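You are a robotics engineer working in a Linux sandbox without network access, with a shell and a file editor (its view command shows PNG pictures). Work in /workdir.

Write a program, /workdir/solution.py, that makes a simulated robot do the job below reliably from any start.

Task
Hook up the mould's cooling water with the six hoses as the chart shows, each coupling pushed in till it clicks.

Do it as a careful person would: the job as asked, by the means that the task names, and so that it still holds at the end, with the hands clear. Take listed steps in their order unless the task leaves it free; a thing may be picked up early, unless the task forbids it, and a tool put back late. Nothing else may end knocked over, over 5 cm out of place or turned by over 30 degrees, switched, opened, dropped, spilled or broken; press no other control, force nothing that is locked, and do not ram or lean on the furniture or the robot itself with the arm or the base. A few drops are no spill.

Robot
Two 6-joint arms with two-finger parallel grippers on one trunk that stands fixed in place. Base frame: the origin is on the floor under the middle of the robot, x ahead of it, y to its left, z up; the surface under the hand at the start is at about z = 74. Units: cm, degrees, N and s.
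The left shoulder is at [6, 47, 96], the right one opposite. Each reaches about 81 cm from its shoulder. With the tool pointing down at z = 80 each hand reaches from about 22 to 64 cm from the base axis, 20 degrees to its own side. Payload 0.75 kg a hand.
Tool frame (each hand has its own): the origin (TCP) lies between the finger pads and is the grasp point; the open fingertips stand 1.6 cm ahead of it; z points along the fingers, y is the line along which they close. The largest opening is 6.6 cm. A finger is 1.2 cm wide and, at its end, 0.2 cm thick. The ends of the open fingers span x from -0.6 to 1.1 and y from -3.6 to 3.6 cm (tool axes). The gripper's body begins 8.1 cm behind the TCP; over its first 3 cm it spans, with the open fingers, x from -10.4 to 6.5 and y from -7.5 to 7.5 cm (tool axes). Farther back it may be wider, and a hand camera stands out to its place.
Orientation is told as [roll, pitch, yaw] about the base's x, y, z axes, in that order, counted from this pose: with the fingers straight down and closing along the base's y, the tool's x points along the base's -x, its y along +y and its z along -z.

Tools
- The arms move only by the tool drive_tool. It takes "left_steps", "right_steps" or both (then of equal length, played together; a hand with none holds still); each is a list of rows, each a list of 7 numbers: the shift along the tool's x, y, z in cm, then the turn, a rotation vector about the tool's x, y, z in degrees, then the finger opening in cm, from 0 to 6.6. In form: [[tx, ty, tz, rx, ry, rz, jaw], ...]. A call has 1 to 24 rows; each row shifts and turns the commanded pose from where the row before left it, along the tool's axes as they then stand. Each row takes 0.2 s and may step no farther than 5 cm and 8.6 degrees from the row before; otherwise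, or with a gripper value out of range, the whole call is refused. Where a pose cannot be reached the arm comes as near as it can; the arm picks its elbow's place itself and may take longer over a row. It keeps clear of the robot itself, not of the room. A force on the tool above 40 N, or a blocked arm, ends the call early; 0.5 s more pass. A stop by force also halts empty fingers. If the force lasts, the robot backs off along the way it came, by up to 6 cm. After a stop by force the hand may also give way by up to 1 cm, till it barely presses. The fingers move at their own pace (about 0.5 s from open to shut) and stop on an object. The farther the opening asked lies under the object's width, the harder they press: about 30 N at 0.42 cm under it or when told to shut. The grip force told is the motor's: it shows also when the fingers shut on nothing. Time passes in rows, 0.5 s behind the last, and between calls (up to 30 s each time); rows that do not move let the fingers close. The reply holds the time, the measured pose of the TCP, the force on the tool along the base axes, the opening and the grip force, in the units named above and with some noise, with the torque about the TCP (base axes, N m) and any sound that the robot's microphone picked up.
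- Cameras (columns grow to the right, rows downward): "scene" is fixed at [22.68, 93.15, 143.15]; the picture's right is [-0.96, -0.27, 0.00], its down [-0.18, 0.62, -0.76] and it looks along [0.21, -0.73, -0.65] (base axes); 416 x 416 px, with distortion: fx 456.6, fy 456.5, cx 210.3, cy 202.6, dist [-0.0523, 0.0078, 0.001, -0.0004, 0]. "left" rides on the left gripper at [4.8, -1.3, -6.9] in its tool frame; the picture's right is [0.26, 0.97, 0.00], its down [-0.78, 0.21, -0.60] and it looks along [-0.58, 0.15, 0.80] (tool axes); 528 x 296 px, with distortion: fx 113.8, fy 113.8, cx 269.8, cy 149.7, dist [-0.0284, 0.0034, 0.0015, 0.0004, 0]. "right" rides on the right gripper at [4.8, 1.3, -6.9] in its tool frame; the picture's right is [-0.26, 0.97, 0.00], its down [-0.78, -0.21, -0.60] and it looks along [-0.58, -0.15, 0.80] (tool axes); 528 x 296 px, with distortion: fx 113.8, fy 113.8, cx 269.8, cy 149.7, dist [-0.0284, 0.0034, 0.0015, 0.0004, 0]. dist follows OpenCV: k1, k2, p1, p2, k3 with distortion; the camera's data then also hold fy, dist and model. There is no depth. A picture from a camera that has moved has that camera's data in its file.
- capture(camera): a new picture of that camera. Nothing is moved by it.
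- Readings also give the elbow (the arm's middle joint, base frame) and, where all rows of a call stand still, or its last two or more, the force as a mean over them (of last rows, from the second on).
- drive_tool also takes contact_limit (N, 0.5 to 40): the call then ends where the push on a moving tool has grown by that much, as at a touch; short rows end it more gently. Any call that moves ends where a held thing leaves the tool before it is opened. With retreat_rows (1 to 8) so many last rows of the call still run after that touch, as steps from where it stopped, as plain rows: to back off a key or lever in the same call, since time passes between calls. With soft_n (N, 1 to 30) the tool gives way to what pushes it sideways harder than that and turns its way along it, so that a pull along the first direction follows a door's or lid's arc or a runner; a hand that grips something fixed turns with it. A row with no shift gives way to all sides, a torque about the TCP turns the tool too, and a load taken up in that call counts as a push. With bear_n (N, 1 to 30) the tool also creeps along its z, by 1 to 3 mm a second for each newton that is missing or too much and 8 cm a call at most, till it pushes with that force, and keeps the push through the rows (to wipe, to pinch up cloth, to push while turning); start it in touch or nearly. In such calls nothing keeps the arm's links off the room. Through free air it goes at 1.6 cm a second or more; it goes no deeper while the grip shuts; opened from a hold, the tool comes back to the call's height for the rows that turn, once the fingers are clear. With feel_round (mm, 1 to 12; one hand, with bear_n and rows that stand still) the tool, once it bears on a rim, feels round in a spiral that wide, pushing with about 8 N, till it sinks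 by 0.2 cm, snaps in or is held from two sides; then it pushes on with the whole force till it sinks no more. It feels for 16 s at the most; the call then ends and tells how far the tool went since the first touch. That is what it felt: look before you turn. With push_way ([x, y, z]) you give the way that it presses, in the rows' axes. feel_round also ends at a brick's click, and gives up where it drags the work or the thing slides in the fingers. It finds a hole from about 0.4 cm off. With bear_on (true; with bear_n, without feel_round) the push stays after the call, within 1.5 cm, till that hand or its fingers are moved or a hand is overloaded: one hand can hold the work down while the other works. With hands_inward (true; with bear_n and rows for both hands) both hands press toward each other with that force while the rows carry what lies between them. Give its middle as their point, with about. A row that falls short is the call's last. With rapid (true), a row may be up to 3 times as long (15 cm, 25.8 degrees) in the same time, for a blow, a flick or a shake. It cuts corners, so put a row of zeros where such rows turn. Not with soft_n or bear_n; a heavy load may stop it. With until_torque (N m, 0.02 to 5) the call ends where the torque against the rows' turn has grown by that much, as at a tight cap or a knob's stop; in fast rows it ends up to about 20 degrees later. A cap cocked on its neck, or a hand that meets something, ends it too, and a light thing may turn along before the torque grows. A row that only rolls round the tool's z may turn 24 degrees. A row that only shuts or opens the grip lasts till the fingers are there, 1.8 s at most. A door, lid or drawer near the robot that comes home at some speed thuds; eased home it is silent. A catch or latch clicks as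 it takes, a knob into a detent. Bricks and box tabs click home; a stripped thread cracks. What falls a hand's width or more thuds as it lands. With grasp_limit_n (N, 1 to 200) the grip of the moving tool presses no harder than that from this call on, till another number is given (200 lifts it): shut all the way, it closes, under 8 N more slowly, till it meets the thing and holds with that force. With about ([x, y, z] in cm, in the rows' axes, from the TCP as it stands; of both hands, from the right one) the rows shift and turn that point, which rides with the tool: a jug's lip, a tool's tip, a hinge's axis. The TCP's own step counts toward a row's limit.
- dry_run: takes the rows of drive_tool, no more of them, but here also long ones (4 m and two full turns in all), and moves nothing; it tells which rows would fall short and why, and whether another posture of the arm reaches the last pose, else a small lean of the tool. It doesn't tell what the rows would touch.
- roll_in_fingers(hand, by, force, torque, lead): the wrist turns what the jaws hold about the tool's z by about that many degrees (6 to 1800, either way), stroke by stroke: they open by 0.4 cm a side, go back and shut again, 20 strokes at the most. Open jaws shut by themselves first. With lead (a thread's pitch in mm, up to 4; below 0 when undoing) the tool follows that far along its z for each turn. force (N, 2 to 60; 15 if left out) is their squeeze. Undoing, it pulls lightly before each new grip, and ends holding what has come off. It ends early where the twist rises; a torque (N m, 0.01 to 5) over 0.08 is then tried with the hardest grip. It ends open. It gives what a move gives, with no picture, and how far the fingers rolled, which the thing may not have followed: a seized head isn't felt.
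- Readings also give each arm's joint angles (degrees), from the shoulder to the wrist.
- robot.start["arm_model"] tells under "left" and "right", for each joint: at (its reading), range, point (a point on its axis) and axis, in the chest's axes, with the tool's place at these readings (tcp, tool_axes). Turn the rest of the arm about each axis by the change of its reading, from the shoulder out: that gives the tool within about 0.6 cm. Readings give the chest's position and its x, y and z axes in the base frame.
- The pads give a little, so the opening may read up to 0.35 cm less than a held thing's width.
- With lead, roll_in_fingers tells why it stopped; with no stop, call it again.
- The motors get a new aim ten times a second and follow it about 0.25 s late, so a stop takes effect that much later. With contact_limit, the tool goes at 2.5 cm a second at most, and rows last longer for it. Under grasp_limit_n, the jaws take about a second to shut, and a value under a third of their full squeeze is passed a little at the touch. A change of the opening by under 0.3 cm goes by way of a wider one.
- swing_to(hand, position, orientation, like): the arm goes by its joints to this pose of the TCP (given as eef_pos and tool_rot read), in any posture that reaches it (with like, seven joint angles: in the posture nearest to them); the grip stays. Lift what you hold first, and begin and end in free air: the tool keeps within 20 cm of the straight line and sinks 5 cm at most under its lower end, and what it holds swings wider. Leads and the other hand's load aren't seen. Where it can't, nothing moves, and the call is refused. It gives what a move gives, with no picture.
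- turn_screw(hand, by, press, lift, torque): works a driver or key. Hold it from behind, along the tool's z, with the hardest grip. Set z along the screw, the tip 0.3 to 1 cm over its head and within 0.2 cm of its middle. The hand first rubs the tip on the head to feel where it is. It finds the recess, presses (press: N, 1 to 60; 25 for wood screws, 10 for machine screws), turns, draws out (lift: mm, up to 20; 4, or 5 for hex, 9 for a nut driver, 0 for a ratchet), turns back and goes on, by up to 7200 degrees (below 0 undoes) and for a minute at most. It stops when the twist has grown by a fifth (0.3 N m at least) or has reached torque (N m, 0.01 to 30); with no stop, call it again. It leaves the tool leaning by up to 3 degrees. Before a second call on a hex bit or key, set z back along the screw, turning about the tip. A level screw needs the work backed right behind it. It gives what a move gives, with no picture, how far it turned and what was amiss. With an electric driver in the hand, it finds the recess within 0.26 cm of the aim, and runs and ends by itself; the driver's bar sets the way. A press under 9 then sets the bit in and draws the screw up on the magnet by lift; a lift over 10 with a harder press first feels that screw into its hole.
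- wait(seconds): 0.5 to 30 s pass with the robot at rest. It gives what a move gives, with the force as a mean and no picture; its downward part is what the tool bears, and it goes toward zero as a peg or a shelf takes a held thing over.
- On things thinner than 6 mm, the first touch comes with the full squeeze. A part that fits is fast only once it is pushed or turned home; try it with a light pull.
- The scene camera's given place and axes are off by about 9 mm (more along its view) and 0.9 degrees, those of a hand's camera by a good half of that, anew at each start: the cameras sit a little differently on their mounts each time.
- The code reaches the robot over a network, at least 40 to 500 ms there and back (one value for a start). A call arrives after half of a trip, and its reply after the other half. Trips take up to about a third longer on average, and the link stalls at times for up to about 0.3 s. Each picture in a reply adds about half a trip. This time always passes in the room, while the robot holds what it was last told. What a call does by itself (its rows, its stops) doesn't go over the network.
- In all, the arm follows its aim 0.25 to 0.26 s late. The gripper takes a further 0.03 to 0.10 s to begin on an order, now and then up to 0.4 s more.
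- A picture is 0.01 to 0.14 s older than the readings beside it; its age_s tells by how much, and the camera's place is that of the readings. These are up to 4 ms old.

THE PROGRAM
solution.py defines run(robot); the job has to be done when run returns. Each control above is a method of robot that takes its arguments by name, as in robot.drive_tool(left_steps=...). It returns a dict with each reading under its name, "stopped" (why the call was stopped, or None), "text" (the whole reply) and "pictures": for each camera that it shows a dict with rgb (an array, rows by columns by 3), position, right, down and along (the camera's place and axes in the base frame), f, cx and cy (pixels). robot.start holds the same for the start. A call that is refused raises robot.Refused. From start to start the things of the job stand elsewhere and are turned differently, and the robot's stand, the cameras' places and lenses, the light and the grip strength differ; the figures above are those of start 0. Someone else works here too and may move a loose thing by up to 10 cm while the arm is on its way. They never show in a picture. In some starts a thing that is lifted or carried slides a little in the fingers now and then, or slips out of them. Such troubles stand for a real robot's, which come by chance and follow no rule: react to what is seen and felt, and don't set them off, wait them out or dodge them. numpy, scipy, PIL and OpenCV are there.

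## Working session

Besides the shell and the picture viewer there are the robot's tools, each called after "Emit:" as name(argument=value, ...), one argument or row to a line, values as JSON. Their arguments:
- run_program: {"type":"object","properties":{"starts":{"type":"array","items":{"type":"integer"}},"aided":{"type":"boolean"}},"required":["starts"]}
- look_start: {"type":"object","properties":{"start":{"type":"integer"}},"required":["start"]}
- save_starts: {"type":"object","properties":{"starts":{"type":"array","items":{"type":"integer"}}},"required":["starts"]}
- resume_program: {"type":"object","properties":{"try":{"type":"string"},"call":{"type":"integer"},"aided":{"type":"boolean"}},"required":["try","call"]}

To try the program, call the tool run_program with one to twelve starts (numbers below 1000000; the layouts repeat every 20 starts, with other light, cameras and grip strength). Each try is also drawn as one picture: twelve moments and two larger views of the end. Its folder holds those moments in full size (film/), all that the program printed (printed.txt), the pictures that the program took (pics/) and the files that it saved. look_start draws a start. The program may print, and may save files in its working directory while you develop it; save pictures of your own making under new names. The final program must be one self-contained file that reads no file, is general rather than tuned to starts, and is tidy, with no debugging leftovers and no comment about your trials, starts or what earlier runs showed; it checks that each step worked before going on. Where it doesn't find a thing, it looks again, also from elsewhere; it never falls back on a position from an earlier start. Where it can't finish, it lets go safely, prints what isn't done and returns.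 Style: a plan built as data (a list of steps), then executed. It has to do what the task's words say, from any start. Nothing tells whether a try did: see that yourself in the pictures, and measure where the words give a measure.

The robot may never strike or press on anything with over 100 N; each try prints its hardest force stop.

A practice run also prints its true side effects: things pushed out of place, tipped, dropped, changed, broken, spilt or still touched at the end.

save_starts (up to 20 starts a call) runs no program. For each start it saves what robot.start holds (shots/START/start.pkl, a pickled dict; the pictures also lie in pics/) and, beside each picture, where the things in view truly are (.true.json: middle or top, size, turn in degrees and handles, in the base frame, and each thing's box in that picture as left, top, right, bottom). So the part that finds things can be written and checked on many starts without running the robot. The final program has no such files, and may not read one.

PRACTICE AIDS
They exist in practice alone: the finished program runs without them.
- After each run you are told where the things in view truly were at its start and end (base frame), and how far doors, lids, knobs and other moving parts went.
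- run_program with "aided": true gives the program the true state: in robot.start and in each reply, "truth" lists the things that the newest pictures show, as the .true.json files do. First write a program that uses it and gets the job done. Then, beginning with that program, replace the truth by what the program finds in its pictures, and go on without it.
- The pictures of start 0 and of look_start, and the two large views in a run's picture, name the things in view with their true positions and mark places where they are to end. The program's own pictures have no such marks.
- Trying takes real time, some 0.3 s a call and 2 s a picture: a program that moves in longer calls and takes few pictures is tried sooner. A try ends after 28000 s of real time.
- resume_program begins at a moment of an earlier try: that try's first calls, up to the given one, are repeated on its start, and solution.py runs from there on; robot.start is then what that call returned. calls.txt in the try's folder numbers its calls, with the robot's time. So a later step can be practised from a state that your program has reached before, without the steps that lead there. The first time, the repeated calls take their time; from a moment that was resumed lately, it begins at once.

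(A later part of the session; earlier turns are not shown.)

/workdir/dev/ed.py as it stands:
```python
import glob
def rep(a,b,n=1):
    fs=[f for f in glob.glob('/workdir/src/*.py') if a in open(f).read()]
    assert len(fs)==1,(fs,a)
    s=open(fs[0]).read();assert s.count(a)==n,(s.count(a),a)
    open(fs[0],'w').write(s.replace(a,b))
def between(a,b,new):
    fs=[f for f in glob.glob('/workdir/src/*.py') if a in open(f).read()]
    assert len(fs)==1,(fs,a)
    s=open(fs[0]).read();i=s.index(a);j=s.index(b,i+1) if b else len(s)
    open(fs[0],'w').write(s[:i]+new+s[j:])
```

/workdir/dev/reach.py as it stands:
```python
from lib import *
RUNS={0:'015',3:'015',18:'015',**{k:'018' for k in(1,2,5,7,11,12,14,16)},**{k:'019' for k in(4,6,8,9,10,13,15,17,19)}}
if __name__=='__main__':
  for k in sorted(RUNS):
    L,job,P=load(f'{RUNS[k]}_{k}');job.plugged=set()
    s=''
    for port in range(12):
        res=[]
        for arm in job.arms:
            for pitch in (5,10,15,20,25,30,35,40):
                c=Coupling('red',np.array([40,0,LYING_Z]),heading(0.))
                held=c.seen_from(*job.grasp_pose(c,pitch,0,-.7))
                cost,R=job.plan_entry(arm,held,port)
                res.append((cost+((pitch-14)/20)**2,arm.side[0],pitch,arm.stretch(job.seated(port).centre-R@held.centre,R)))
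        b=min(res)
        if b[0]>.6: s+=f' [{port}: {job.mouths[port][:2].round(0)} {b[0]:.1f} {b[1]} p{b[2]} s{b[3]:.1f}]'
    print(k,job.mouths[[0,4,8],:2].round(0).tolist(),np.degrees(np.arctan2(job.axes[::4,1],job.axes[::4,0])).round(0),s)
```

```bash
cd /workdir && sed -n 1,380p src/f_job.py
```

```text
# ---------------------------------------------------------------- planning

# The gripper's body and cameras, as points in the tool's axes.
BODY = np.vstack([grid((-3, 3), (-7.5, -4, 0, 4, 7.5), [-8.1]),
                  grid((-10.4, -7), (-2.5, 2.5), [-8.1]),
                  grid([6.5], (-3, 0, 3), [-8.1]), grid([4.8], (-3, 0, 3), [-6.4])])
# A plugged coupling and its hose: places along it, and the room to be left round each of them.
# Farther back the hose gives way.
STUB = np.arange(-10.2, 1.7, 0.7)
STUB_ROOM = np.interp(STUB, (-11, -6, -2.5, -1.8), (-0.6, 0.45, 0.6, 0.9))
GRASP_JAW = 2.5
PITCHES = (-20, -5, 5, 10, 15, 20, 25, 30, 35)
ROLLS = (-36, -28, -20, -12, -6, 0, 6, 12, 20, 28, 36)
# The cost of having to lay a coupling down and take it anew, and that of what cannot be done.
SECOND_GRASP = 4.5
HOPELESS = 25.0


def ports_of(names):
    return tuple(PORTS.index(name) for name in names)


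def partner(port):
    """The other port of this one's hose."""
    return next(sum(ports_of(hose)) - port for half in CHART for hose in half if PORTS[port] in hose)


def side_of(port):
    """1 where that other port lies to the left, else -1."""
    return 1 if partner(port) < port else -1


def cheapest(options):
    return min(options, key=lambda option: option[0])


def hand_along(axis, pitch, roll=0):
    """The tool's axes over a direction, its fingers leaning ahead by pitch, rolled about it."""
    return frame_along(axis) @ euler('XY', [roll, -pitch]) @ FINGERS_DOWN


def hand_for(held, axis, roll=0):
    """The tool's axes that point a held coupling along a direction."""
    side = unit(np.cross(np.cross(held.axis, [0, 1, 0]), held.axis))
    return frame_along(axis) @ euler('x', roll) @ [held.axis, side, np.cross(held.axis, side)]


def overreach(arm, p, R):
    return 0.05 * max(arm.stretch(p, R) - 55, 0) ** 2 + 10 * max(arm.stretch(p, R) - 59, 0)


def gap_to(coupling, points, back=-3.0):
    """The least distance of the points from a coupling."""
    along = np.clip((points - coupling.centre) @ coupling.axis, back, 1.6)
    return norm(points - coupling.at(along)).min() - 0.9


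def finger_gaps(points, jaw):
    """The distances of points, in the tool's axes, from the wedge that the fingers span."""
    x, y, z = points.T
    levels = np.array([(level, *xs, ys[1]) for level, xs, ys in FINGER[::-1]]).T
    front, back, thick = (np.interp(z, levels[0], row) for row in levels[1:])
    return np.max([front - x, x - back, 0.9 * (abs(y) - jaw / 2 - thick), z - FINGER[0][0]], axis=0)


def grasp_place(coupling, R, spot, under):
    """Where the tool takes a coupling, the lower finger's tip so far under its axis."""
    tips = np.vstack([finger_corners(GRASP_JAW, sign)[:4] for sign in (-1, 1)])
    up = frame_along(coupling.axis)[:, 2]
    below = -((tips - [0.3, 0, 0]) @ R.T @ up).min()
    depth = (below - under) / -(R[:, 2] @ up)
    return coupling.at(spot) - R @ [0.3, 0, depth]


def grasp_pose(coupling, pitch, roll=0, spot=SLEEVE):
    """The fingers go deeper where they are rolled, or where they take a thin or raised part."""
    R = hand_along(coupling.axis, pitch, roll)
    raised = np.clip(coupling.at(spot)[2] - LYING_Z - 0.3, 0, 0.3)
    under = 0.75 + max(raised, 0.3 * (spot not in SLEEVE_SPOTS)) + 0.012 * abs(roll)
    return grasp_place(coupling, R, spot, under), R


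class Bench:
    """What is known of the blocks and the couplings, and where there is room among them."""

    def __init__(self, blocks):
        self.mouths, self.axes = port_poses(blocks)
        self.middle = self.mouths[4:8, 1].mean()
        self.slants = [self._slant(mouth, axis) for mouth, axis in zip(self.mouths, self.axes)]
        self.loose = []
        self.begun, self.plugged = set(), set()

    def _slant(self, mouth, axis):
        """The angle at which a port is approached, to pass a block that stands out beside it."""
        return max(sorted(range(-21, 22, 3), key=abs), key=lambda angle: min(self.block_gap(
            mouth - np.outer(np.arange(3, 9, 0.3), euler('z', angle) @ axis)), 1.65))

    def seated(self, port):
        """A coupling as it sits in a port."""
        return Coupling(PORT_COLOURS[port], self.mouths[port] - (TIP - SEATED) * self.axes[port],
                        self.axes[port], port=port)

    def half_plugged(self, colour):
        """The ports that hold one end of a hose of this colour whose other end is loose."""
        return [port for port in self.plugged
                if PORT_COLOURS[port] == colour and partner(port) not in self.plugged]

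    def is_free(self, coupling):
        """Whether a coupling belongs to a hose that is plugged nowhere."""
        if coupling.mate:
            return coupling.mate.port is None
        return not self.half_plugged(coupling.colour) and any(
            PORT_COLOURS[port] == coupling.colour for port in set(range(len(PORTS))) - self.plugged)

    def hangs_in(self, coupling, port):
        """Whether a coupling is one that was left in this port."""
        off = (coupling.centre - self.seated(port).centre) * [1, 1, 0.6]
        return port in self.begun and norm(off) < 1.6

    def is_port(self, view, coupling):
        """Whether what shows as a coupling is an empty port, or sits in one for good."""
        return any(in_line(view, coupling, self.seated(port), 1.3)
                   and (port in self.plugged or coupling.axis @ self.axes[port] < 0.8)
                   and ((coupling.colour == 'red') == (colour == 'red') or coupling.found < 0.55)
                   for port, colour in enumerate(PORT_COLOURS))

    def take_stock(self, view, around, within):
        """The loose couplings in a view; they replace what was known of that place."""
        seen = [coupling for coupling in find_couplings(view, HOSE_LENGTH, around, within)
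                if not self.is_port(view, coupling)]
        self.loose = seen + [old for old in self.loose
                             if (norm(old.centre[:2] - around[:2]) > 0.6 * within
                                 or view.sample(view.free, old.at([-2, 2])).min() < 1)
                             and all(norm(old.centre - new.centre) > 3 for new in seen)]
        return seen

    def block_gap(self, points):
        """The least distance of the points from the blocks and from the core's guide pins."""
        gaps = []
        for first, (_, offsets), rim in zip((0, 4, 8), BLOCKS, BLOCK_RIMS):
            x, y, z = ((points - self.mouths[first]) @ frame_along(self.axes[first])).T
            aside = np.maximum(y, -y - offsets[-1]) - rim
            gaps.append(np.max([-x, x - 13, aside, z - 3.8], axis=0))
        gaps.append(np.max([1 - x, x - 12, aside + 1, z - 7], axis=0))
        return np.min(gaps)

    def crowding(self, p, R, jaw, others=()):
        """A cost for the hand being too near the blocks, the bench and other couplings."""
        fingers = np.vstack([finger_corners(jaw, sign) for sign in (-1, 1)]).reshape(2, 4, 4, 3)
        fingers = p + np.linspace(fingers[:, :-1], fingers[:, 1:], 4).reshape(-1, 3) @ R.T
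        body = p + BODY @ R.T
        gap = min(body[:, 2].min() - TABLE_Z - 1.5, self.block_gap(body),
                  np.maximum(body[:, 0] - 18, body[:, 2] - 85).min())

        def overlap(coupling):
            return max((STUB_ROOM + 0.2 - finger_gaps((coupling.at(STUB) - p) @ R, jaw)).max(), 0)
        return (12 * max(0.4 - gap, 0) + 12 * max(0.4 - self.block_gap(fingers), 0)
                + sum(12 * overlap(self.seated(port)) for port in self.plugged
                      if norm(self.mouths[port] - p) < 16) + 0.4 * sum(map(overlap, others)))

    def entry_pose(self, held, R, mouth, port, depth, slant=None):
        """The tool's pose when the held coupling's tip is so deep in the port; R is how it ends."""
        if slant is None:
            slant = self.slants[port] * np.interp(depth, (-1.8, -0.3, 0.8), (1, 0.45, 0))
        swing = turn(np.radians(slant) * UP)
        return mouth + swing @ (depth * self.axes[port] - R @ held.at(TIP)), swing @ R

    def sight_pose(self, arm, held, R, mouth, port, depth):
        """A pose before the port from which the camera sees it between the fingers."""
        options = []
        for slant in range(-28, 29, 4):
            p, axes = self.entry_pose(held, R, mouth, port, depth, slant)
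            p = p + arm.peep(axes)
            gap = self.block_gap(p + held.at([-1.8, 0, 1.6]) @ axes.T)
            options.append((self.crowding(p, axes, 2.5) + 12 * max(1.5 - gap, 0) + (slant / 15) ** 2
                            + overreach(arm, p, axes), arm.within_reach(p, axes, 59), axes))
        return cheapest(options)[1:]

    def plan_entry(self, arm, held, port):
        """The cost of plugging a coupling so held into the port, and the tool's axes for it."""
        options, best = [], (HOPELESS, hand_for(held, self.axes[port]))
        for roll in range(-40, 41, 4):
            R = hand_for(held, self.axes[port], roll)
            home = self.mouths[port] + SEATED * self.axes[port] - R @ held.at(TIP)
            options.append(((roll / 25) ** 2 + overreach(arm, home, R), home, R))
        for cost, home, R in sorted(options, key=lambda option: option[0]):
            for depth, jaw in ((SEATED, 2.1), (0.4, 1.7), (-0.8, 1.7)):
                if cost < best[0]:
                    pose = self.entry_pose(held, R, self.mouths[port], port, depth)
                    cost += 0.4 * self.crowding(*pose, jaw)
            if cost < best[0]:
                best = cheapest([best, (cost + arm.strain(home, R), R)])
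        return best

    def entry_costs(self, arms, port):
        """The cost of plugging into a port for each hold: arm, pitch of its fingers, and spot."""
        coupling = self.seated(port)
        return {(arm, pitch, spot): np.inf if spot not in SLEEVE_SPOTS else self.plan_entry(
                    arm, coupling.seen_from(*grasp_pose(coupling, pitch, 0, spot)), port)[0]
                for arm, pitch, spot in itertools.product(arms, PITCHES, SPOTS)}

    def plan_grasp(self, coupling, holds, spots=SPOTS):
        """The best way to take a coupling: cost, arm, and pitch, roll and spot. holds tells what
        each hold will cost later on; at worst the coupling is laid down and taken anew."""
        others = [c for c in self.loose if 1.2 < norm(c.centre - coupling.centre) < 12]
        options, best, least = [], (np.inf,), min(holds.values())
        for (arm, pitch, spot), later in holds.items():
            cost = (((pitch - 14) / 20) ** 2 + spots[spot] + min(later - least, SECOND_GRASP)
                    + 0.003 * norm(coupling.centre - arm.read_p))
            stiff = 20 if spot in SLEEVE_SPOTS else 14
            options += [(cost + abs(roll) / 40 + (roll / stiff) ** 2, arm, (pitch, roll, spot))
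                        for roll in ROLLS]
        for cost, arm, grasp in sorted(options, key=lambda option: option[0]):
            if cost < best[0]:
                p, R = grasp_pose(coupling, *grasp)
                cost += overreach(arm, p, R)
                cost += self.crowding(p, R, GRASP_JAW, others) if cost < best[0] else 0
                cost += arm.strain(p, R) if cost < best[0] else 0
                best = cheapest([best, (cost, arm, grasp)])
        return best

    def front(self, ports):
        """The middle of the loop that a hose between these ports makes."""
        return np.mean([self.mouths[port] - 10 * self.axes[port] for port in ports], axis=0)

    def in_the_way(self, places, ports, margin=4):
        """Whether something at any of these places hinders the hose between these ports."""
        axes = frame_along(unit(self.axes[list(ports)].sum(0)))
        left, right = (((places - mouth) @ axes).T for mouth in self.mouths[sorted(ports)])
        depth = HOSE_LENGTH[PORT_COLOURS[ports[0]]] / 2 + 3
        return np.max([left[1], -right[1], -(left[0] + right[0]) / 2 - depth], 0).min() < margin

    def free_place(self, arm, coupling, ports, goal):
        """Where to lay a hose, near the goal but out of the way of the one for these ports: the
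        cost and the place for this end of it. It matters least to cover a black hose, as those
        are needed last."""
        others = [Coupling(c.colour, np.r_[c.centre[:2], LYING_Z], unit(c.axis * [1, 1, 0]))
                  for c in self.loose + list(map(self.seated, self.plugged))
                  if c not in coupling.ends()]
        length = HOSE_LENGTH[coupling.colour] / 2
        shape = grid(np.linspace(3, -length, 8), np.array([0, 3, 6, 9]) * coupling.side
                     if coupling.side else (-8, -4, 0, 4, 8), [0])
        R, options = hand_along(heading(0), 15), []
        for place in grid(np.arange(22 + length, 59, 3), self.middle + np.arange(-48, 49, 2),
                          [LYING_Z]):
            cover = place + shape
            cost = (overreach(arm, place, R) + 0.08 * norm((cover.mean(0) - goal)[:2])
                    + sum(max(2 - gap_to(c, cover, -HOSE_LENGTH[c.colour] / 2), 0)
                          * (0.4 if c.colour == 'black' else 1.5) for c in others)
                    + 3 * max(3.5 - self.block_gap(cover), 0)
                    + 3 * max(abs(cover[:, 1] - self.middle).max() - 50, 0)
                    + 15 * bool(ports and self.in_the_way(cover[shape[:, 0] > -4], ports, 6)))
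            options.append((cost, place))
        return cheapest(options)

    def toward(self, port):
        """Axes at a port: ahead, toward the other port of its hose, and up."""
        return frame_along(self.axes[port]) * [1, side_of(port), 1]

    def landing(self, port):
        """Where a hose's second end lies once the first is in this port, if nothing hinders it."""
        return self.mouths[port] + self.toward(port) @ LANDING[PORT_COLOURS[port]]

    def lack_of_room(self, port, end, taken):
        """How much room the fingers lack, between the taken ports, to grip that second end here."""
        other, side = partner(port), side_of(port)
        gaps = [way * (end - self.seated(other + way * side).at(FERRULE)) @ self.toward(port)[:, 1]
                for way in (1, -1) if other + way * side in taken]
        return 4.5 - min(gaps + [4.5])

    def detour(self, port, taken):
        """Where off its port a hose's first end comes down, so that the second one, which hangs
        from it, comes to lie clear of the blocks and the taken ports."""
        colour, axes = PORT_COLOURS[port], self.toward(port)
        neighbour = port + side_of(port) * np.sign(DETOUR[colour][1])
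        detour = axes @ DETOUR[colour] * (neighbour in taken)
        while self.block_gap(self.mouths[port] + axes @ [-4.5, LANDING[colour][1], 0] + detour) < 1:
            detour = detour - self.axes[port]
        return detour

    def landing_cost(self, port, taken):
        """A cost for beginning a hose at this port; a block pushes its second end back and aside."""
        aside = self.toward(port)[:, 1]
        shift = 0.4 * self.detour(port, taken) @ aside
        end, other = self.landing(port) + shift * aside, partner(port)
        push = max(1 - (self.mouths[other] - end) @ self.axes[other], 0)
        return self.lack_of_room(port, end + push * aside, taken) + 0.5 * push + 0.35 * max(shift, 0)

    def open_spot(self, port):
        """Where to lay down the coupling for this port so that it can be taken again."""
        first = partner(port)
        if first not in self.plugged:
            return self.mouths[port] - 9 * self.axes[port]
        places = self.landing(first) + np.outer(np.linspace(0, DETOUR[PORT_COLOURS[port]][1], 12),
                                                self.toward(first)[:, 1])
        place = min(places, key=lambda place: self.lack_of_room(first, place, self.plugged))
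        while self.block_gap(place) < 4:
            place = place - 0.5 * self.axes[first]
        return place


# ---------------------------------------------------------------- the job

TRIES = 7
# Poses of the left hand (x, y, z, pitch) from which the hoses and the ports show; mirrored for
# the right one. Each further list is used only if the ports have not all been found.
SURVEYS = [[(35, 38, 100, 4), (31, 12, 100, 4), (40, 6, 93, 36), (45, 12, 89, 50),
            (44, 26, 90, 46)],
           [(40, 34, 92, 40), (48, 20, 90, 48), (36, 16, 91, 45), (48, 2, 90, 48)],
           [(48, 40, 90, 48), (34, 28, 93, 40), (42, 18, 88, 54), (38, 0, 91, 45)]]


def rise(arm, jaw, *poses):
    """Take the empty hand up out of the work, and on through these poses."""
    p, R = arm.pose()
    if p[2] < 86:
        back = p - 3 * R[:, 2]
        arm.move((back, R), (np.r_[back[:2], max(back[2], 88)], R))
    arm.jaw = jaw
    if arm.move(*poses) and poses[-1][0][2] > 90:
        arm.check_aim()


def park(arm):
    p = np.array([28, 47 * arm.sign, 105])
    if norm(arm.pose()[0] - p) > 4:
        rise(arm, OPEN, (p, hand_along(heading(0), 0)))


def let_go(arm):
    if arm.jaw < GRASP_JAW:
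        arm.grip(arm.jaw)
        arm.grip(GRASP_JAW)


def hanging_height(coupling):
    """How high a coupling has to be for its hose to hang clear of those on the bench."""
    return TABLE_Z + 0.95 * HOSE_LENGTH[coupling.colour]


def carry(arm, held, height, goal_p, goal_R, detour):
    """Lift a coupling, nose up so that its hose does not lever it in the fingers, and bring it to
    a pose, coming down beside that by the detour. If its hose catches, put it back."""
    p, R = arm.pose()
    back = p + 3 * unit(UP - R[:, 2]) - 1.5 * unit((R @ held.axis) * [1, 1, 0])
    nose_up = euler('y', -min(1.5 * (height - PORT_Z), 28))
    high = [(arm.within_reach(np.r_[place[:2], max(height, back[2] + 3)], axes @ nose_up),
             axes @ nose_up) for place, axes in ((back, R), (goal_p + detour, goal_R))]
    low = [detour + 6 * UP] * int(detour.any()) + [2.2 * UP, 0 * UP]
    if arm.move((back, R), *high, *[(goal_p + step, goal_R) for step in low]):
        return True
    if arm.width > 0.5:
        arm.move((np.r_[back[:2], min(arm.pose()[0][2], 88)], R), (back, R))
    let_go(arm)
    return False


class Insertion:
    """Plugs in the coupling that an arm holds in front of its port."""

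    # Forces with which it is pushed, each with a wiggle to the left and up.
    PUSHES = [(7, 0, 0), (14, 0, 0), (19, 0, 0), (23, 0, 0), (25, 0, 0.25), (26, 0, -0.2),
              (26, 0.2, 0), (27, -0.2, 0)]

    def __init__(self, bench, arm, held, port):
        self.bench, self.arm, self.held, self.port = bench, arm, held, port
        self.mouth, self.axis = bench.mouths[port], bench.axes[port]
        self.R = bench.plan_entry(arm, held, port)[1]

    def pose(self, depth):
        return self.bench.entry_pose(self.held, self.R, self.mouth, self.port, depth)

    def sight_pose(self, depth):
        return self.bench.sight_pose(self.arm, self.held, self.R, self.mouth, self.port, depth)

    def tip(self):
        """Where the coupling's tip is: its depth in the port, to the left and up."""
        p, R = self.arm.pose()
        return (p + R @ self.held.at(TIP) - self.mouth) @ frame_along(self.axis)
```

```bash
cd /workdir && sed -n 381,910p src/f_job.py
```

```text
    def trails(self, view):
        """Whether the hose's other end lies beside the held one, on the side of its own port."""
        p, axes = self.arm.pose()[0], self.bench.toward(self.port)
        seen = find_couplings(view, [self.held.colour], p + axes @ [-1, 11, 0], 12)
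        across = np.r_[p[:2], LYING_Z] + grid(range(-7, -1), np.arange(3, 20, 0.3), [0]) @ axes.T
        hose = view.sample(view.share[self.held.colour] * view.free, across).reshape(6, -1)
        note('trails', [((c.centre - p) @ axes, c) for c in seen], hose.max(1))  #DEV
        return (hose.max(1) > 0.88).sum() > 3 or any(
            (c.centre - p) @ axes[:, 1] > 1.8 and c.axis @ self.axis > 0.3
            and not self.bench.is_port(view, c) for c in seen)

    def sight(self, view):
        """Measure the coupling and the port's mouth in one picture. Tell whether each was found."""
        p, R = self.arm.pose()
        held = find_held(view, p, R, self.held.colour)
        centre, axes = p + R @ held.centre, frame_along(R @ held.axis)
        body = Coupling(held.colour, centre, axes[:, 0])  #DEV
        note('held', held.centre, np.degrees(np.arcsin(held.axis[1:])), held.found, body, true=body)  #DEV
        if held.found < 0.45:
            return False, False
        self.held = held
        view.hide(centre + coupling_outline('red', (view.p - centre) @ axes)[0] @ axes.T)
        due = self.bench.mouths[self.port]
        fits = [fit_port([view], held.colour, self.mouth + frame_along(self.axis) @ shift,
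                         self.axis, (2, 1, 1, 0.1, 0.5, 0.5))
                for shift in grid([0], (0, -0.5, 0.5), (0, -0.5, 0.5))]
        place, found = max(fits, key=lambda fit: fit[1])
        # Its size, the block's face and its height each tell how far along its ray the port is.
        ray = place - view.p
        places = [place, view.on_level(ray, PORT_Z),
                  view.p + ray * ((due - view.p) @ self.axis) / (ray @ self.axis)]
        note('port', np.array(places)[:, 2] - PORT_Z, found, np.mean(places, 0))  #DEV
        if found > 0.5:
            self.mouth = np.mean(places, axis=0)
        return True, found > 0.5

    def aim(self, view, most):
        """Bring the coupling right before the port and measure both there. False if they do not
        show, or if plugging it as it is held would cost more than the most."""
        if self.arm.width < 1.45 or not self.sight(view)[0]:
            return False
        cost, self.R = self.bench.plan_entry(self.arm, self.held, self.port)
        note('entry', cost, most)  #DEV
        return (cost < most and self.arm.move(self.sight_pose(-3.8), self.sight_pose(-2.8))
                and all(self.sight(self.arm.look())))

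    def lead_in(self):
        """Lead the tip into the port's mouth. False if something is in the way."""
        for depth in (-1.8, -1.2, -0.8, -0.55, -0.35):
            done = self.arm.move(self.pose(depth))
            note('lead', self.tip(), self.arm.force, tip=self.arm)  #DEV
            if not done or self.tip()[0] < depth - 0.9:
                return False
            if depth > -1 and norm(self.tip()[1:]) < 0.07:
                break
        self.arm.move(self.pose(-0.2), touch=True)
        note('enter', self.tip(), self.arm.force, tip=self.arm)  #DEV
        self.arm.move(self.pose(0.5), touch=True)
        note('enter', self.tip(), self.arm.force, tip=self.arm)  #DEV
        return True

    def push(self):
        """Push harder and harder along the port's axis, till the coupling clicks or the fingers
        slide along it. False if its tip has missed the hole."""
        arm, axes, drift, stops = self.arm, frame_along(self.axis), np.zeros(3), 0
        slid = 1.85 if arm.width > 1.4 else 2.8
        self.R = turn(np.cross(self.R @ self.held.axis, self.axis + 0.01 * UP)) @ self.R
        for force, left, up in self.PUSHES:
            aim = np.array([0, left, up + 0.003 * force])
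            for share in (1, 0.7):
                p, R = self.pose(self.tip()[0] + 0.2)
                stops += not arm.press(p + axes @ (aim - drift), R, share * force * self.axis)
                note('push', force, self.tip(), arm.force, arm.clicked, tip=arm)  #DEV
                if not arm.clicked:
                    break
            drift += (self.tip() - aim) * [0, 0.4, 0.4] * (left == up == 0)
            least = np.interp(force, (7, 14, 19, 23), (-0.3, 0.25, 0.5, 0.6))
            if arm.clicked or stops > 2 or not least < self.tip()[0] < slid:
                break
        return arm.clicked or self.tip()[0] > 0.6

    def regrip(self):
        """Grip the coupling that hangs in the port behind its sleeve."""
        arm = self.arm
        hanging = Coupling(self.held.colour, self.mouth - (TIP - DETENT) * self.axis,
                           unit(self.axis + 0.04 * UP))
        arm.move((grasp_place(hanging, self.R, FERRULE - 1, 0.75), self.R), touch=True)
        seen = fit_coupling([arm.look()], hanging, (0.3, 0.2, 0.1, 0.1, 2, 2))
        note('hanging', hanging, seen, true=seen)  #DEV
        if seen.found < 0.3:
            return False
        for spot in (FERRULE - 0.1, FERRULE - 0.7):
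            if arm.width > 1.4:
                let_go(arm)
                p = grasp_place(seen, self.R, spot, 1.2)
                arm.move((p - 0.5 * self.axis, self.R))
                arm.move((p, self.R), touch=True)
                arm.grip(0)
                note('regrip', arm.force, arm.pose()[0] - p, tip=arm)  #DEV
        held = seen.seen_from(*arm.pose())
        self.held = Coupling(held.colour, held.centre * [1, 0, 1], unit(held.axis * [1, 0, 1]))
        return arm.width > 0.7

    def holds(self):
        """Whether the coupling stays in the port under a light pull."""
        depth = self.tip()[0]
        for pull in (0.5, 1.2):
            self.arm.press(self.pose(depth)[0] - pull * self.axis, self.R, -6 * pull * self.axis)
        note('PULL', self.tip()[0] - depth, self.arm.force, tip=self.arm)  #DEV
        return self.arm.width > 0.7 and self.tip()[0] > depth - 0.9

    def push_home(self):
        """Let go of the coupling in the port. Till it has clicked, take it again and push against
        the back of its sleeve; if that does not help, take it out."""
        arm = self.arm
        self.bench.begun.add(self.port)
        for attempt in range(4):
            let_go(arm)
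            if not arm.clicked and self.regrip():
                self.push()
                arm.grip(0)
                if attempt and not arm.clicked:
                    arm.clicked = self.holds()
                    if not arm.clicked:
                        self.draw_back()
                        return self.give_up()
        let_go(arm)
        note('released', arm.force, tip=arm)  #DEV
        return arm.clicked

    def draw_back(self):
        self.bench.begun.discard(self.port)
        self.arm.move(self.pose(-0.3), self.pose(-1.8), self.sight_pose(-4.5), touch=True)

    def give_up(self):
        """Lay the coupling down in front of the port."""
        arm, (p, R) = self.arm, self.arm.pose()
        if arm.width > 0.5:
            low = (p + self.held.at([-1, 1]) @ R.T)[:, 2].min()
            drop = np.clip(low - LYING_Z - 0.7, 0, p[2] - TABLE_Z - 2.4)
            place = self.bench.open_spot(self.port) - R @ self.held.centre
            p = arm.within_reach(np.r_[place[:2], p[2]], R, 58.5)
            arm.move((p, R), (p - drop * UP, R), touch=True)
        arm.grip(GRASP_JAW)
        return False

    def resume(self):
        """Go on with a coupling that has been gripped where it hung in the port."""
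        self.mouth = self.mouth + frame_along(self.axis) @ (self.tip() - [DETENT, 0, 0])
        self.R, self.arm.clicked = self.arm.pose()[1], False
        return self.push_home()

    def run(self, view, most):
        """True once it has clicked; each new try aims a little differently."""
        for nudge in ([0, 0, 0.03], [-0.2, 0, 0.14], [-0.1, 0, -0.12]):
            if not self.aim(view, most):
                break
            self.mouth = self.mouth + frame_along(self.axis) @ nudge
            self.arm.clicked = False
            if self.lead_in() and self.push():
                return self.push_home()
            self.draw_back()
            view = self.arm.look()
        return self.give_up()


class Job:
    def __init__(self, robot):
        self.arms = [Arm(robot, 'left'), Arm(robot, 'right')]
        self.bench = None
        self.failures = []
        self.last_laid = Coupling('none', np.zeros(3), heading(0))

    def take_turn(self, arm):
        for other in self.arms:
            if other is not arm:
                park(other)

    # ---- looking

    def survey(self):
        """Find the ports, the couplings and the errors of the hands and their cameras."""
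        views, sights, result = [[], []], [], None
        for poses in SURVEYS:
            for hand, arm in enumerate(self.arms):
                self.take_turn(arm)
                for x, y, z, pitch in poses:
                    arm.move((np.array([x, y * arm.sign, z]), hand_along(heading(0), pitch)))
                    views[hand].append(arm.look())
                arm.mount_error = find_mount_error(views[hand])
                sights += [(hand, arm.correct(view), find_rings(view))
                           for view, pose in zip(views[hand][-len(poses):], poses) if pose[3] > 20]
            result = adjust_survey(self.arms, sights)
            if result:
                break
        if not result:
            return False
        self.bench = Bench(result[0])
        for arm, offset, own in zip(self.arms, result[1], views):
            arm.offset = offset
            note('hand', arm.mount_error, np.degrees(offset))  #DEV
            for view in map(arm.correct, own[:2]):
                self.bench.take_stock(view, view.p + [17, 0, 0], 26)
        note('blocks', result[0] * [1, 1, 57.3])  #DEV
        return True

    def look_from(self, p, R):
        """A picture from about this pose, taken with the nearer hand."""
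        arm = min(self.arms, key=lambda arm: norm(p[:2] - arm.shoulder[:2])
                  + 0.2 * norm(p[:2] - arm.pose()[0][:2]))
        self.take_turn(arm)
        rise(arm, OPEN, (arm.within_reach(p, R), R))
        return arm.look()

    def look_over(self, place, limit=14):
        """The loose couplings around a place, paired where the doubt stays under the limit."""
        p = np.array([np.clip(place[0] - 11, 27, 52), place[1], 98])
        view = self.look_from(p, hand_along(heading(0), np.clip(1.6 * (place[0] - p[0]), 2, 18)))
        seen = self.bench.take_stock(view, place, 22)
        for colour in {coupling.colour for coupling in seen}:
            find_mates(view, [c for c in seen if c.colour == colour]
                       + list(map(self.bench.seated, self.bench.half_plugged(colour))), limit)
        return seen

    def look_closely(self, arm, coupling, within):
        """Find a coupling again in a new picture. The result is that, and the coupling or None."""
        view = arm.look()
        seen = find_couplings(view, [coupling.colour],
                              view.on_level(coupling.centre - view.p, LYING_Z), 8)
        refitted = [c for c in [fit_loose(view, coupling)] if c.found > 0.45]

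        def change(new):
            return (norm(np.cross(new.centre - coupling.centre, unit(new.centre - view.p)))
                    + 3 * norm((new.axis - coupling.axis)[:2]))

        def alike(couplings):
            return [c for c in couplings if change(c) < within and not self.bench.is_port(view, c)]
        return view, min(alike(seen) or alike(refitted), key=change, default=None)

    def examine(self, coupling):
        """A coupling as it shows with its whole hose; None if it is no longer there."""
        for looks, aside in enumerate((0, 7, -7)):
            if coupling and not coupling.mate:
                place = coupling.centre + frame_along(coupling.axis) @ [-7, aside, 0]
                near = [(norm(c.centre - coupling.centre), c)
                        for c in self.look_over(place, 12 + 2 * looks) if c.colour == coupling.colour]
                coupling = cheapest(near + [(12, coupling if looks < 2 else None)])[1]
        return coupling

    def find_hose(self, ports):
        """An end of a free hose for these ports: of one that lies before them, else of the
        outermost. None if there is none on the bench or on the blocks."""
        bench, front = self.bench, self.bench.front(ports)
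        side = np.sign(front[1] - bench.middle)
        for looks, (x, y) in enumerate(grid((42, 60, 34), (45, 25, 5, -15, -35, -50))):
            known = [c for c in bench.loose if c.colour == PORT_COLOURS[ports[0]]
                     and (looks > 2 or norm(c.centre - front) < 40)
                     and (not c.mate or c.mate.port is None)]
            best = max(known, default=None, key=lambda c: side * c.centre[1] + 40 * min(c.found, 0.6)
                       + 40 * bench.in_the_way(c.centre, ports) - 8 * self.failed_at(c))
            coupling = self.examine(best)
            note('choices', known, coupling, coupling and coupling.mate, coupling and coupling.side)  #DEV
            if coupling and bench.is_free(coupling):
                return coupling
            bench.loose = [c for c in bench.loose if c not in (best, coupling)]
            self.look_over(np.array([x, bench.middle + y * side, 0]))
        return None

    def find_second_end(self, port):
        """The loose end of the hose that is plugged into this port, or None."""
        bench, colour = self.bench, PORT_COLOURS[port]
        due = bench.landing(port) + 0.4 * bench.detour(port, bench.plugged)
        for x, y, limit in ((-8, 0, 14), (-6, 6, 18), (-8, -8, 18), (2, 0, 26), (-14, -4, 18),
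                            (-6, -18, 18), (-11, 2, 26)):
            seen = [c for c in self.look_over(due + [x, y * side_of(port), 0], limit)
                    if c.colour == colour]
            # Where the pairing is doubtful, only a coupling that lies where it is due will do.
            ends = [c for c in seen if bench.hangs_in(c, partner(port)) or (
                (c.mate.port == port if c.mate else limit > 20)
                and (limit < 20 or norm(c.centre - due) < 9))]
            note('choices', ends)  #DEV
            if ends:
                return min(ends, key=lambda c: norm(c.centre - due) - 30 * bool(c.mate))
        return None

    # ---- handling

    def failed_at(self, coupling):
        """How often a coupling could not be taken where this one lies."""
        return sum(norm((coupling.centre - place)[:2]) < 1.8 for place in self.failures)

    def approach(self, coupling, holds):
        """Bring the open fingers over a coupling, looking again on the way. The result is the
        arm, the coupling and the way to take it; or None."""
        bench = self.bench
        cost, arm, grasp = bench.plan_grasp(coupling, holds)
        note('grasp', cost, arm.side, *grasp)  #DEV
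        holds = {hold: later for hold, later in holds.items() if arm in hold}
        self.take_turn(arm)
        level = Coupling(coupling.colour, coupling.centre, unit(coupling.axis * [1, 1, 0.3]))
        p, R = grasp_pose(level, *grasp[:2])
        p = p + [0, 0, 7] - 2 * level.axis
        while bench.crowding(p - UP, R, 5) > 0:
            p = p + UP
        p = arm.within_reach(p, R, 58.5)
        rise(arm, 4.5, (np.r_[p[:2], max(p[2] + 1, 89)], R), (p, R))
        view, coupling = self.look_closely(arm, coupling, 3.5)
        note('hover', coupling, true=coupling)  #DEV
        if coupling is None:
            return None
        spots, arm.jaw = spot_costs(view, coupling), GRASP_JAW
        for _ in range(3):
            cost, _, grasp = bench.plan_grasp(coupling, holds, spots)
            note('grasp', cost, *grasp[:2], 'spot', grasp[2])  #DEV
            p, R = grasp_pose(coupling, *grasp)
            crowding, away = bench.crowding(p, R, GRASP_JAW), unit(UP - R[:, 2])
            if crowding > 9 or not arm.move((p + 4.5 * away, R), (p + 2.6 * away, R)):
                return None
            _, coupling = self.look_closely(arm, coupling, 1.5)
            note('near', coupling, true=coupling)  #DEV
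            if coupling is None:
                return None
            if bench.crowding(*grasp_pose(coupling, *grasp), GRASP_JAW) < crowding + 2.5:
                break
        return arm, coupling, grasp

    def pick(self, coupling, holds):
        """Grip a coupling. The result is the arm and the coupling in its tool's axes, or None."""
        bench = self.bench
        self.failures.append(coupling.centre)
        approached = self.approach(coupling, holds)
        bench.loose = [Coupling(c.colour, c.centre, c.axis, c.found) for c in bench.loose
                       if c not in coupling.ends()]
        if not approached:
            return None
        arm, coupling, grasp = approached
        if abs(coupling.axis[2]) < 0.1:
            coupling.axis = unit(coupling.axis * [1, 1, 0])
        p, R = grasp_pose(coupling, *grasp)
        away = unit(UP - R[:, 2])
        free = arm.move((p + 1.7 * away, R))
        if free and abs((arm.pose()[0] - p - 1.7 * away) @ R[:, 1]) > 0.2:
            free = arm.move((p + 1.4 * away, R))
        if not free:
            return None
        arm.move((p, R), touch=True)
        note('down', (arm.pose()[0] - p) @ frame_along(coupling.axis), arm.force)  #DEV
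        if not arm.grip(0):
            arm.grip(0)
        note('width', arm.width, arm.force, LOG[-1][5][arm.side + '_grip_force'] if LOG[-1][0] == 'move' else '')  #DEV
        if not 0.5 < arm.width < 2.0:
            arm.grip(GRASP_JAW)
            return None
        self.failures.pop()
        return arm, coupling.seen_from(*arm.pose())

    def lay_down(self, arm, held, place):
        """Lift a hose by the held end till it hangs free, and lay that end down at this place."""
        self.last_laid = Coupling(held.colour, place, heading(0))
        R = hand_for(held, heading(0))
        p = place - R @ held.centre
        p[2] = max(p[2], LYING_Z + 1) + 1.2
        if carry(arm, held, hanging_height(held), p, R, np.zeros(3)):
            arm.grip(GRASP_JAW)

    def lay_out(self, ends, ports, goal):
        """Take a hose by the handiest of these ends and lay it near the goal, clear of the ports.
        If it has just been laid out and its ends still cross, the other end serves better."""
        bench, holds = self.bench, list(itertools.product(self.arms, PITCHES, SPOTS))
        off, last = cheapest([(norm((c.at(TIP) - self.last_laid.at(TIP))[:2])
                               + 3 * norm(c.axis - self.last_laid.axis), c) for c in ends])
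        coupling = min(ends, key=lambda c: bench.plan_grasp(c, dict.fromkeys(holds, 0))[0]
                       - 4 * c.found + 3 * self.failed_at(c) + 7 * (c is last and off < 6))
        places = {arm: bench.free_place(arm, coupling, ports, goal) for arm in self.arms}
        note('=== park', 'P' if ports else 'T', coupling, coupling.side, list(places.values()), job=self)  #DEV
        picked = self.pick(coupling, {hold: places[hold[0]][0] for hold in holds})
        if picked:
            self.lay_down(*picked, places[picked[0]][1])
        self.look_below()

    def look_below(self):
        """See what lies where the last hand has been at work."""
        self.look_over(min(self.arms, key=lambda arm: arm.read_p[2]).read_p - [5, 0, 0])

    def plug(self, coupling, port, wary=False):
        """Take a coupling to a port and plug it in. If wary, it goes in only when the hose's second
        end is seen to lie on the proper side."""
        bench = self.bench
        note('=== plug', port, coupling, job=self)  #DEV
        holds = bench.entry_costs(self.arms, port)
        picked = self.pick(coupling, holds)
        if not picked:
            return False
        arm, held = picked
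        insertion = Insertion(bench, arm, held, port)
        if port in bench.begun and norm(insertion.tip() - [DETENT, 0, 0]) < 1.5:
            return insertion.resume()
        p, R = insertion.sight_pose(-4.5)
        if partner(port) in bench.plugged:
            height, detour = PORT_Z + min(3 + 0.3 * norm(p - arm.pose()[0]), 9), np.zeros(3)
        else:
            height, detour = hanging_height(held), bench.detour(port, bench.plugged)
        if not carry(arm, held, height, p, R, detour):
            return False
        view = arm.look()
        if wary and not insertion.trails(view):
            note('ASTRAY')  #DEV
            front = bench.front((port, partner(port)))
            self.lay_down(arm, held, bench.free_place(arm, held, (), front)[1])
            return False
        return insertion.run(view, min(holds.values()) + SECOND_GRASP)

    # ---- the steps of the plan

    def make_room(self, *ports):
        """Move other hoses out of the place that the one between these ports will take."""
        bench = self.bench
        front, colour = bench.front(ports), PORT_COLOURS[ports[0]]
        for _ in range(0 if bench.plugged & set(ports) else TRIES):
            self.look_over(front - [3, 0, 0])
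            own = self.find_hose(ports)
            strays = [c for c in bench.loose if own and c not in own.ends() and c.found > 0.5
                      and bench.in_the_way(c.centre, ports) and bench.block_gap(c.centre) > 0.3
                      and bench.is_free(c) and self.failed_at(c) < 2]
            if not strays:
                break
            stray = self.examine(max(strays, key=lambda c: c.found - self.failed_at(c)))
            if stray and bench.is_free(stray):
                alike = [c.centre[1] for c in bench.loose + list(map(bench.seated, bench.plugged))
                         if c.colour == stray.colour and c not in stray.ends()]
                side = (bench.middle - front[1] if stray.colour == colour
                        else stray.centre[1] - np.mean(alike or [bench.middle]))
                self.lay_out(stray.ends(), ports, [40, bench.middle + 34 * np.sign(side), 0])

    def plug_first_end(self, port, other):
        """Plug an end of a free hose into the port. A hose that does not lie in a flat U, or that
        cannot be taken by the right end, is laid out anew first."""
        bench, ports, tries = self.bench, (port, other), 0
        for attempt in range(0 if bench.plugged & set(ports) else TRIES + 3):
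            hose = self.find_hose(ports)
            if not hose:
                break
            holds = bench.entry_costs(self.arms, port)
            fit = [c for c in hose.ends() if bench.hangs_in(c, port) or c.side == side_of(port)
                   and bench.plan_grasp(c, holds)[0] + 2.5 * self.failed_at(c) < SECOND_GRASP]
            if not fit:
                self.lay_out(hose.ends(), (), bench.front(ports) - [5, 0, 0])
            elif self.plug(fit[0], port, wary=tries < 3):
                bench.plugged.add(port)
                break
            else:
                note('FAILED', port)  #DEV
                tries += 1
                self.look_below()

    def plug_second_end(self, *ports):
        """Plug the loose end of the hose that sits in one of these ports into the other."""
        bench = self.bench
        free, taken = sorted(ports, key=lambda port: port in bench.plugged)
        for _ in range(TRIES if bench.plugged & set(ports) == {taken} else 0):
            coupling = self.find_second_end(taken)
            if not coupling:
                break
            if self.plug(coupling, free):
                bench.plugged.add(free)
                break
            note('FAILED', free)  #DEV

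    def inspect(self):
        """Look at all the ports; one that shows empty has to be plugged again."""
        bench = self.bench
        for first in (8, 4, 0):
            axis = bench.axes[first]
            view = self.look_from(bench.mouths[first:first + 4].mean(0) - 11 * axis + 12.5 * UP,
                                  hand_along(axis, 42))
            for _, place in find_rings(view):
                off = norm(np.cross(bench.mouths - view.p, unit(place - view.p)))
                due, shifts = bench.seated(int(off.argmin())), grid([0], *[np.arange(-2, 3) * 0.3] * 2)
                if off.min() < 1.2 and likeness(view, due.colour, due.centre + shifts,
                                                due.axis + 0 * shifts).max() < 0.46:
                    note('EMPTY', due.port)  #DEV
                    bench.plugged.discard(due.port)
        for arm in self.arms:
            arm.popped = False

    def clear_hands(self):
        for arm in sorted(self.arms, key=lambda arm: arm.pose()[0][2]):
            let_go(arm)
            park(arm)


def make_plan(bench):
    """The steps of the job. In each half the red hose lies inside the blue one; these four go in
    the order that leaves the fingers the most room. The black ones come last."""
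    def cost(hoses):
        return 0.1 * sum(bench.in_the_way(c.centre, hoses[0]) for c in bench.loose) + sum(
            bench.landing_cost(ports[0], sum(hoses[:index], ())) for index, ports in enumerate(hoses))

    def orders(half):
        for hoses in itertools.permutations(map(ports_of, half[:2])):
            yield from itertools.product(*[(ports, ports[::-1]) for ports in hoses])

    hoses = min((first + second for halves in itertools.permutations(CHART)
                 for first, second in itertools.product(*map(orders, halves))), key=cost)
    note('cost', cost(hoses))  #DEV
    loops = sorted((ports_of(half[2]) for half in CHART), reverse=hoses[-1] > hoses[0])
    return [(action, *ports) for ports in [*hoses, *loops]
            for action in ('make_room', 'plug_first_end', 'plug_second_end')] + [('inspect',)]


def run(robot):
    job = Job(robot)
    plan = make_plan(job.bench) if resumed(job) or job.survey() else []  #DEV plan = make_plan(job.bench) if job.survey() else []
    note('plan', plan[1::3])  #DEV
    plugged = job.bench.plugged if plan else set()
    for action, *ports in (plan * 2)[:STEPS]:  #DEV for action, *ports in plan * 2:
        try:
            getattr(job, action)(*ports)
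            if any(arm.popped for arm in job.arms):
                job.inspect()
        except (robot.Refused, ArithmeticError, ValueError) as error:
            print('Step', action, [PORTS[port] for port in ports], 'broke off:', error)
            import traceback; note('EXCEPTION', traceback.format_exc())  #DEV
            job.clear_hands()
        if action == 'inspect' and len(plugged) == len(PORTS):
            break
    job.clear_hands()
    save_log(job)  #DEV
    missing = [name for port, name in enumerate(PORTS) if port not in plugged]
    print('Not connected: ' + ', '.join(missing) if missing else 'All six hoses are connected.')
```

```bash
cd /workdir && cat dev/plans.py dev/e1.py dev/sum.py; cat build.py
```

```text
from reach import *
import io,contextlib
for k in sorted(RUNS):
    L,job,P=load(f'{RUNS[k]}_{k}');b=job.bench;b.plugged=set();b.loose=[];t=time.time()
    with contextlib.redirect_stdout(io.StringIO()): plan=make_plan(b)
    s=f'{k:2d}'
    for _,p,o in plan[1:12:3]:
        s+=f' | L{b.landing_cost(p,b.plugged):.1f} d{(b.detour(p,b.plugged)@b.toward(p))[:2].round().astype(int).tolist()}'
        for q in(p,o):
            h=b.entry_costs(job.arms,q);best=min(h,key=lambda k:h[k]+SPOTS[k[2]]+((k[1]-14)/20)**2);b.plugged.add(q)
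            s+=f' {q}'+(f'({h[best]:.1f} {best[0].side[0]}{best[1]} s{best[2]})' if h[best]>.8 else '')
    print(s,flush=True)
from ed import *
import re
def sub(f,a,b):
    s=open('../src/'+f).read();assert s.count(a)==1,(a,s.count(a));open('../src/'+f,'w').write(s.replace(a,b))
def span(f,a,z,b):
    s=open('../src/'+f).read();assert s.count(a)==1,(a,s.count(a));i=s.index(a);j=s.index(z,i) if z else len(s);open('../src/'+f,'w').write(s[:i]+b+s[j:])
import sys,re
for run in sys.argv[1:]:
    d='/workdir/runs/'+run.replace('_','_start');print('##',run)
    cur='';looks=0
    for l in open(d+'/notes.txt'):
        t,c,p,rest=l.rstrip().split(' ',3);w=rest.split()
        nums=lambda s:[float(x) for x in re.findall(r'-?\d+\.?\d*',s)]
        if w[0]=='choices': looks+=1
        elif w[0]=='===':
            if cur:print(cur)
            cur=f'{t} {c} {p} L{looks} >{w[2]}';looks=0
        elif w[0]=='grasp':
            cur+=f' {w[2][0]}' if w[2] in('left','right') else f' k{float(w[1]):.1f} p{w[2]}'+(f' r{w[3]}' if w[3]!='0' else '')+(f' s{w[5]}' if w[5]!='-0.70' else '')
        elif w[0] in('hover','near') and w[1]=='None': cur+=f' NO-{w[0]}({p})'
        elif w[0]=='down':
            n=nums(rest)
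            if max(map(abs,n[:3]))>.3: cur+=f' down{n[:3]}'
        elif w[0]=='width': cur+=f' w{w[1]}' if abs(float(w[1])-1.66)>.06 else ''
        elif w[0]=='held': n=nums(rest);cur+=f' h{n[4]:.0f}'+(f'?{n[5]:.2f}' if n[5]<.65 else '')
        elif w[0]=='port': n=nums(rest);cur+=f',?{n[3]:.2f}' if n[3]<.7 else ''
        elif w[0]=='entry' and float(w[1])>2: cur+=f' E{w[1]}'
        elif w[0]=='push':
            n=nums(rest)
            if not cur.endswith('!'): cur=re.sub(r' P\S*$','',cur)+f' P{n[0]:.0f}@{n[1]:.1f}'+('!' if 'True' in rest else '')
        elif w[0]=='regrip': cur+=' RG'+re.search(r' w([\d.]+)',rest).group(1) if ' w' in rest else ' RG'
        elif w[0]=='EXTRA': cur+=f' X{c}<'+re.sub(r'None |the |\W*commanded pose.*','',rest[6:])[:34]+'>'
        elif w[0]=='FAILED': cur+=' FAIL'
        elif w[0]=='trails': cur+=' t'+'/'.join('%.0f'%nums(x)[1] for x in rest.split('array')[1:] if nums(x)[1]>1.8)
        elif w[0]=='plan': pass
        elif w[0].isupper() : cur+=' '+rest[:60]
    print(cur,'L',looks)
import glob,sys,re
final='final' in sys.argv
out=''
for f in sorted(glob.glob('/workdir/src/[a-y]_*.py')): out+=open(f).read()
if final:
    lines=[]
    for l in out.split('\n'):
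        if '#DEV' in l:
            rest=l.split('#DEV')[1].strip()
            if rest: lines.append(re.match(' *',l).group()+rest)
        else: lines.append(l)
    out='\n'.join(lines)
else:
    out+=open('/workdir/src/z_dev.py').read()+'\n'.join(a for a in sys.argv[1:])+'\n'
compile(out,'solution.py','exec');open('/workdir/solution.py','w').write(out);print(len(out.split('\n')),'lines')
```

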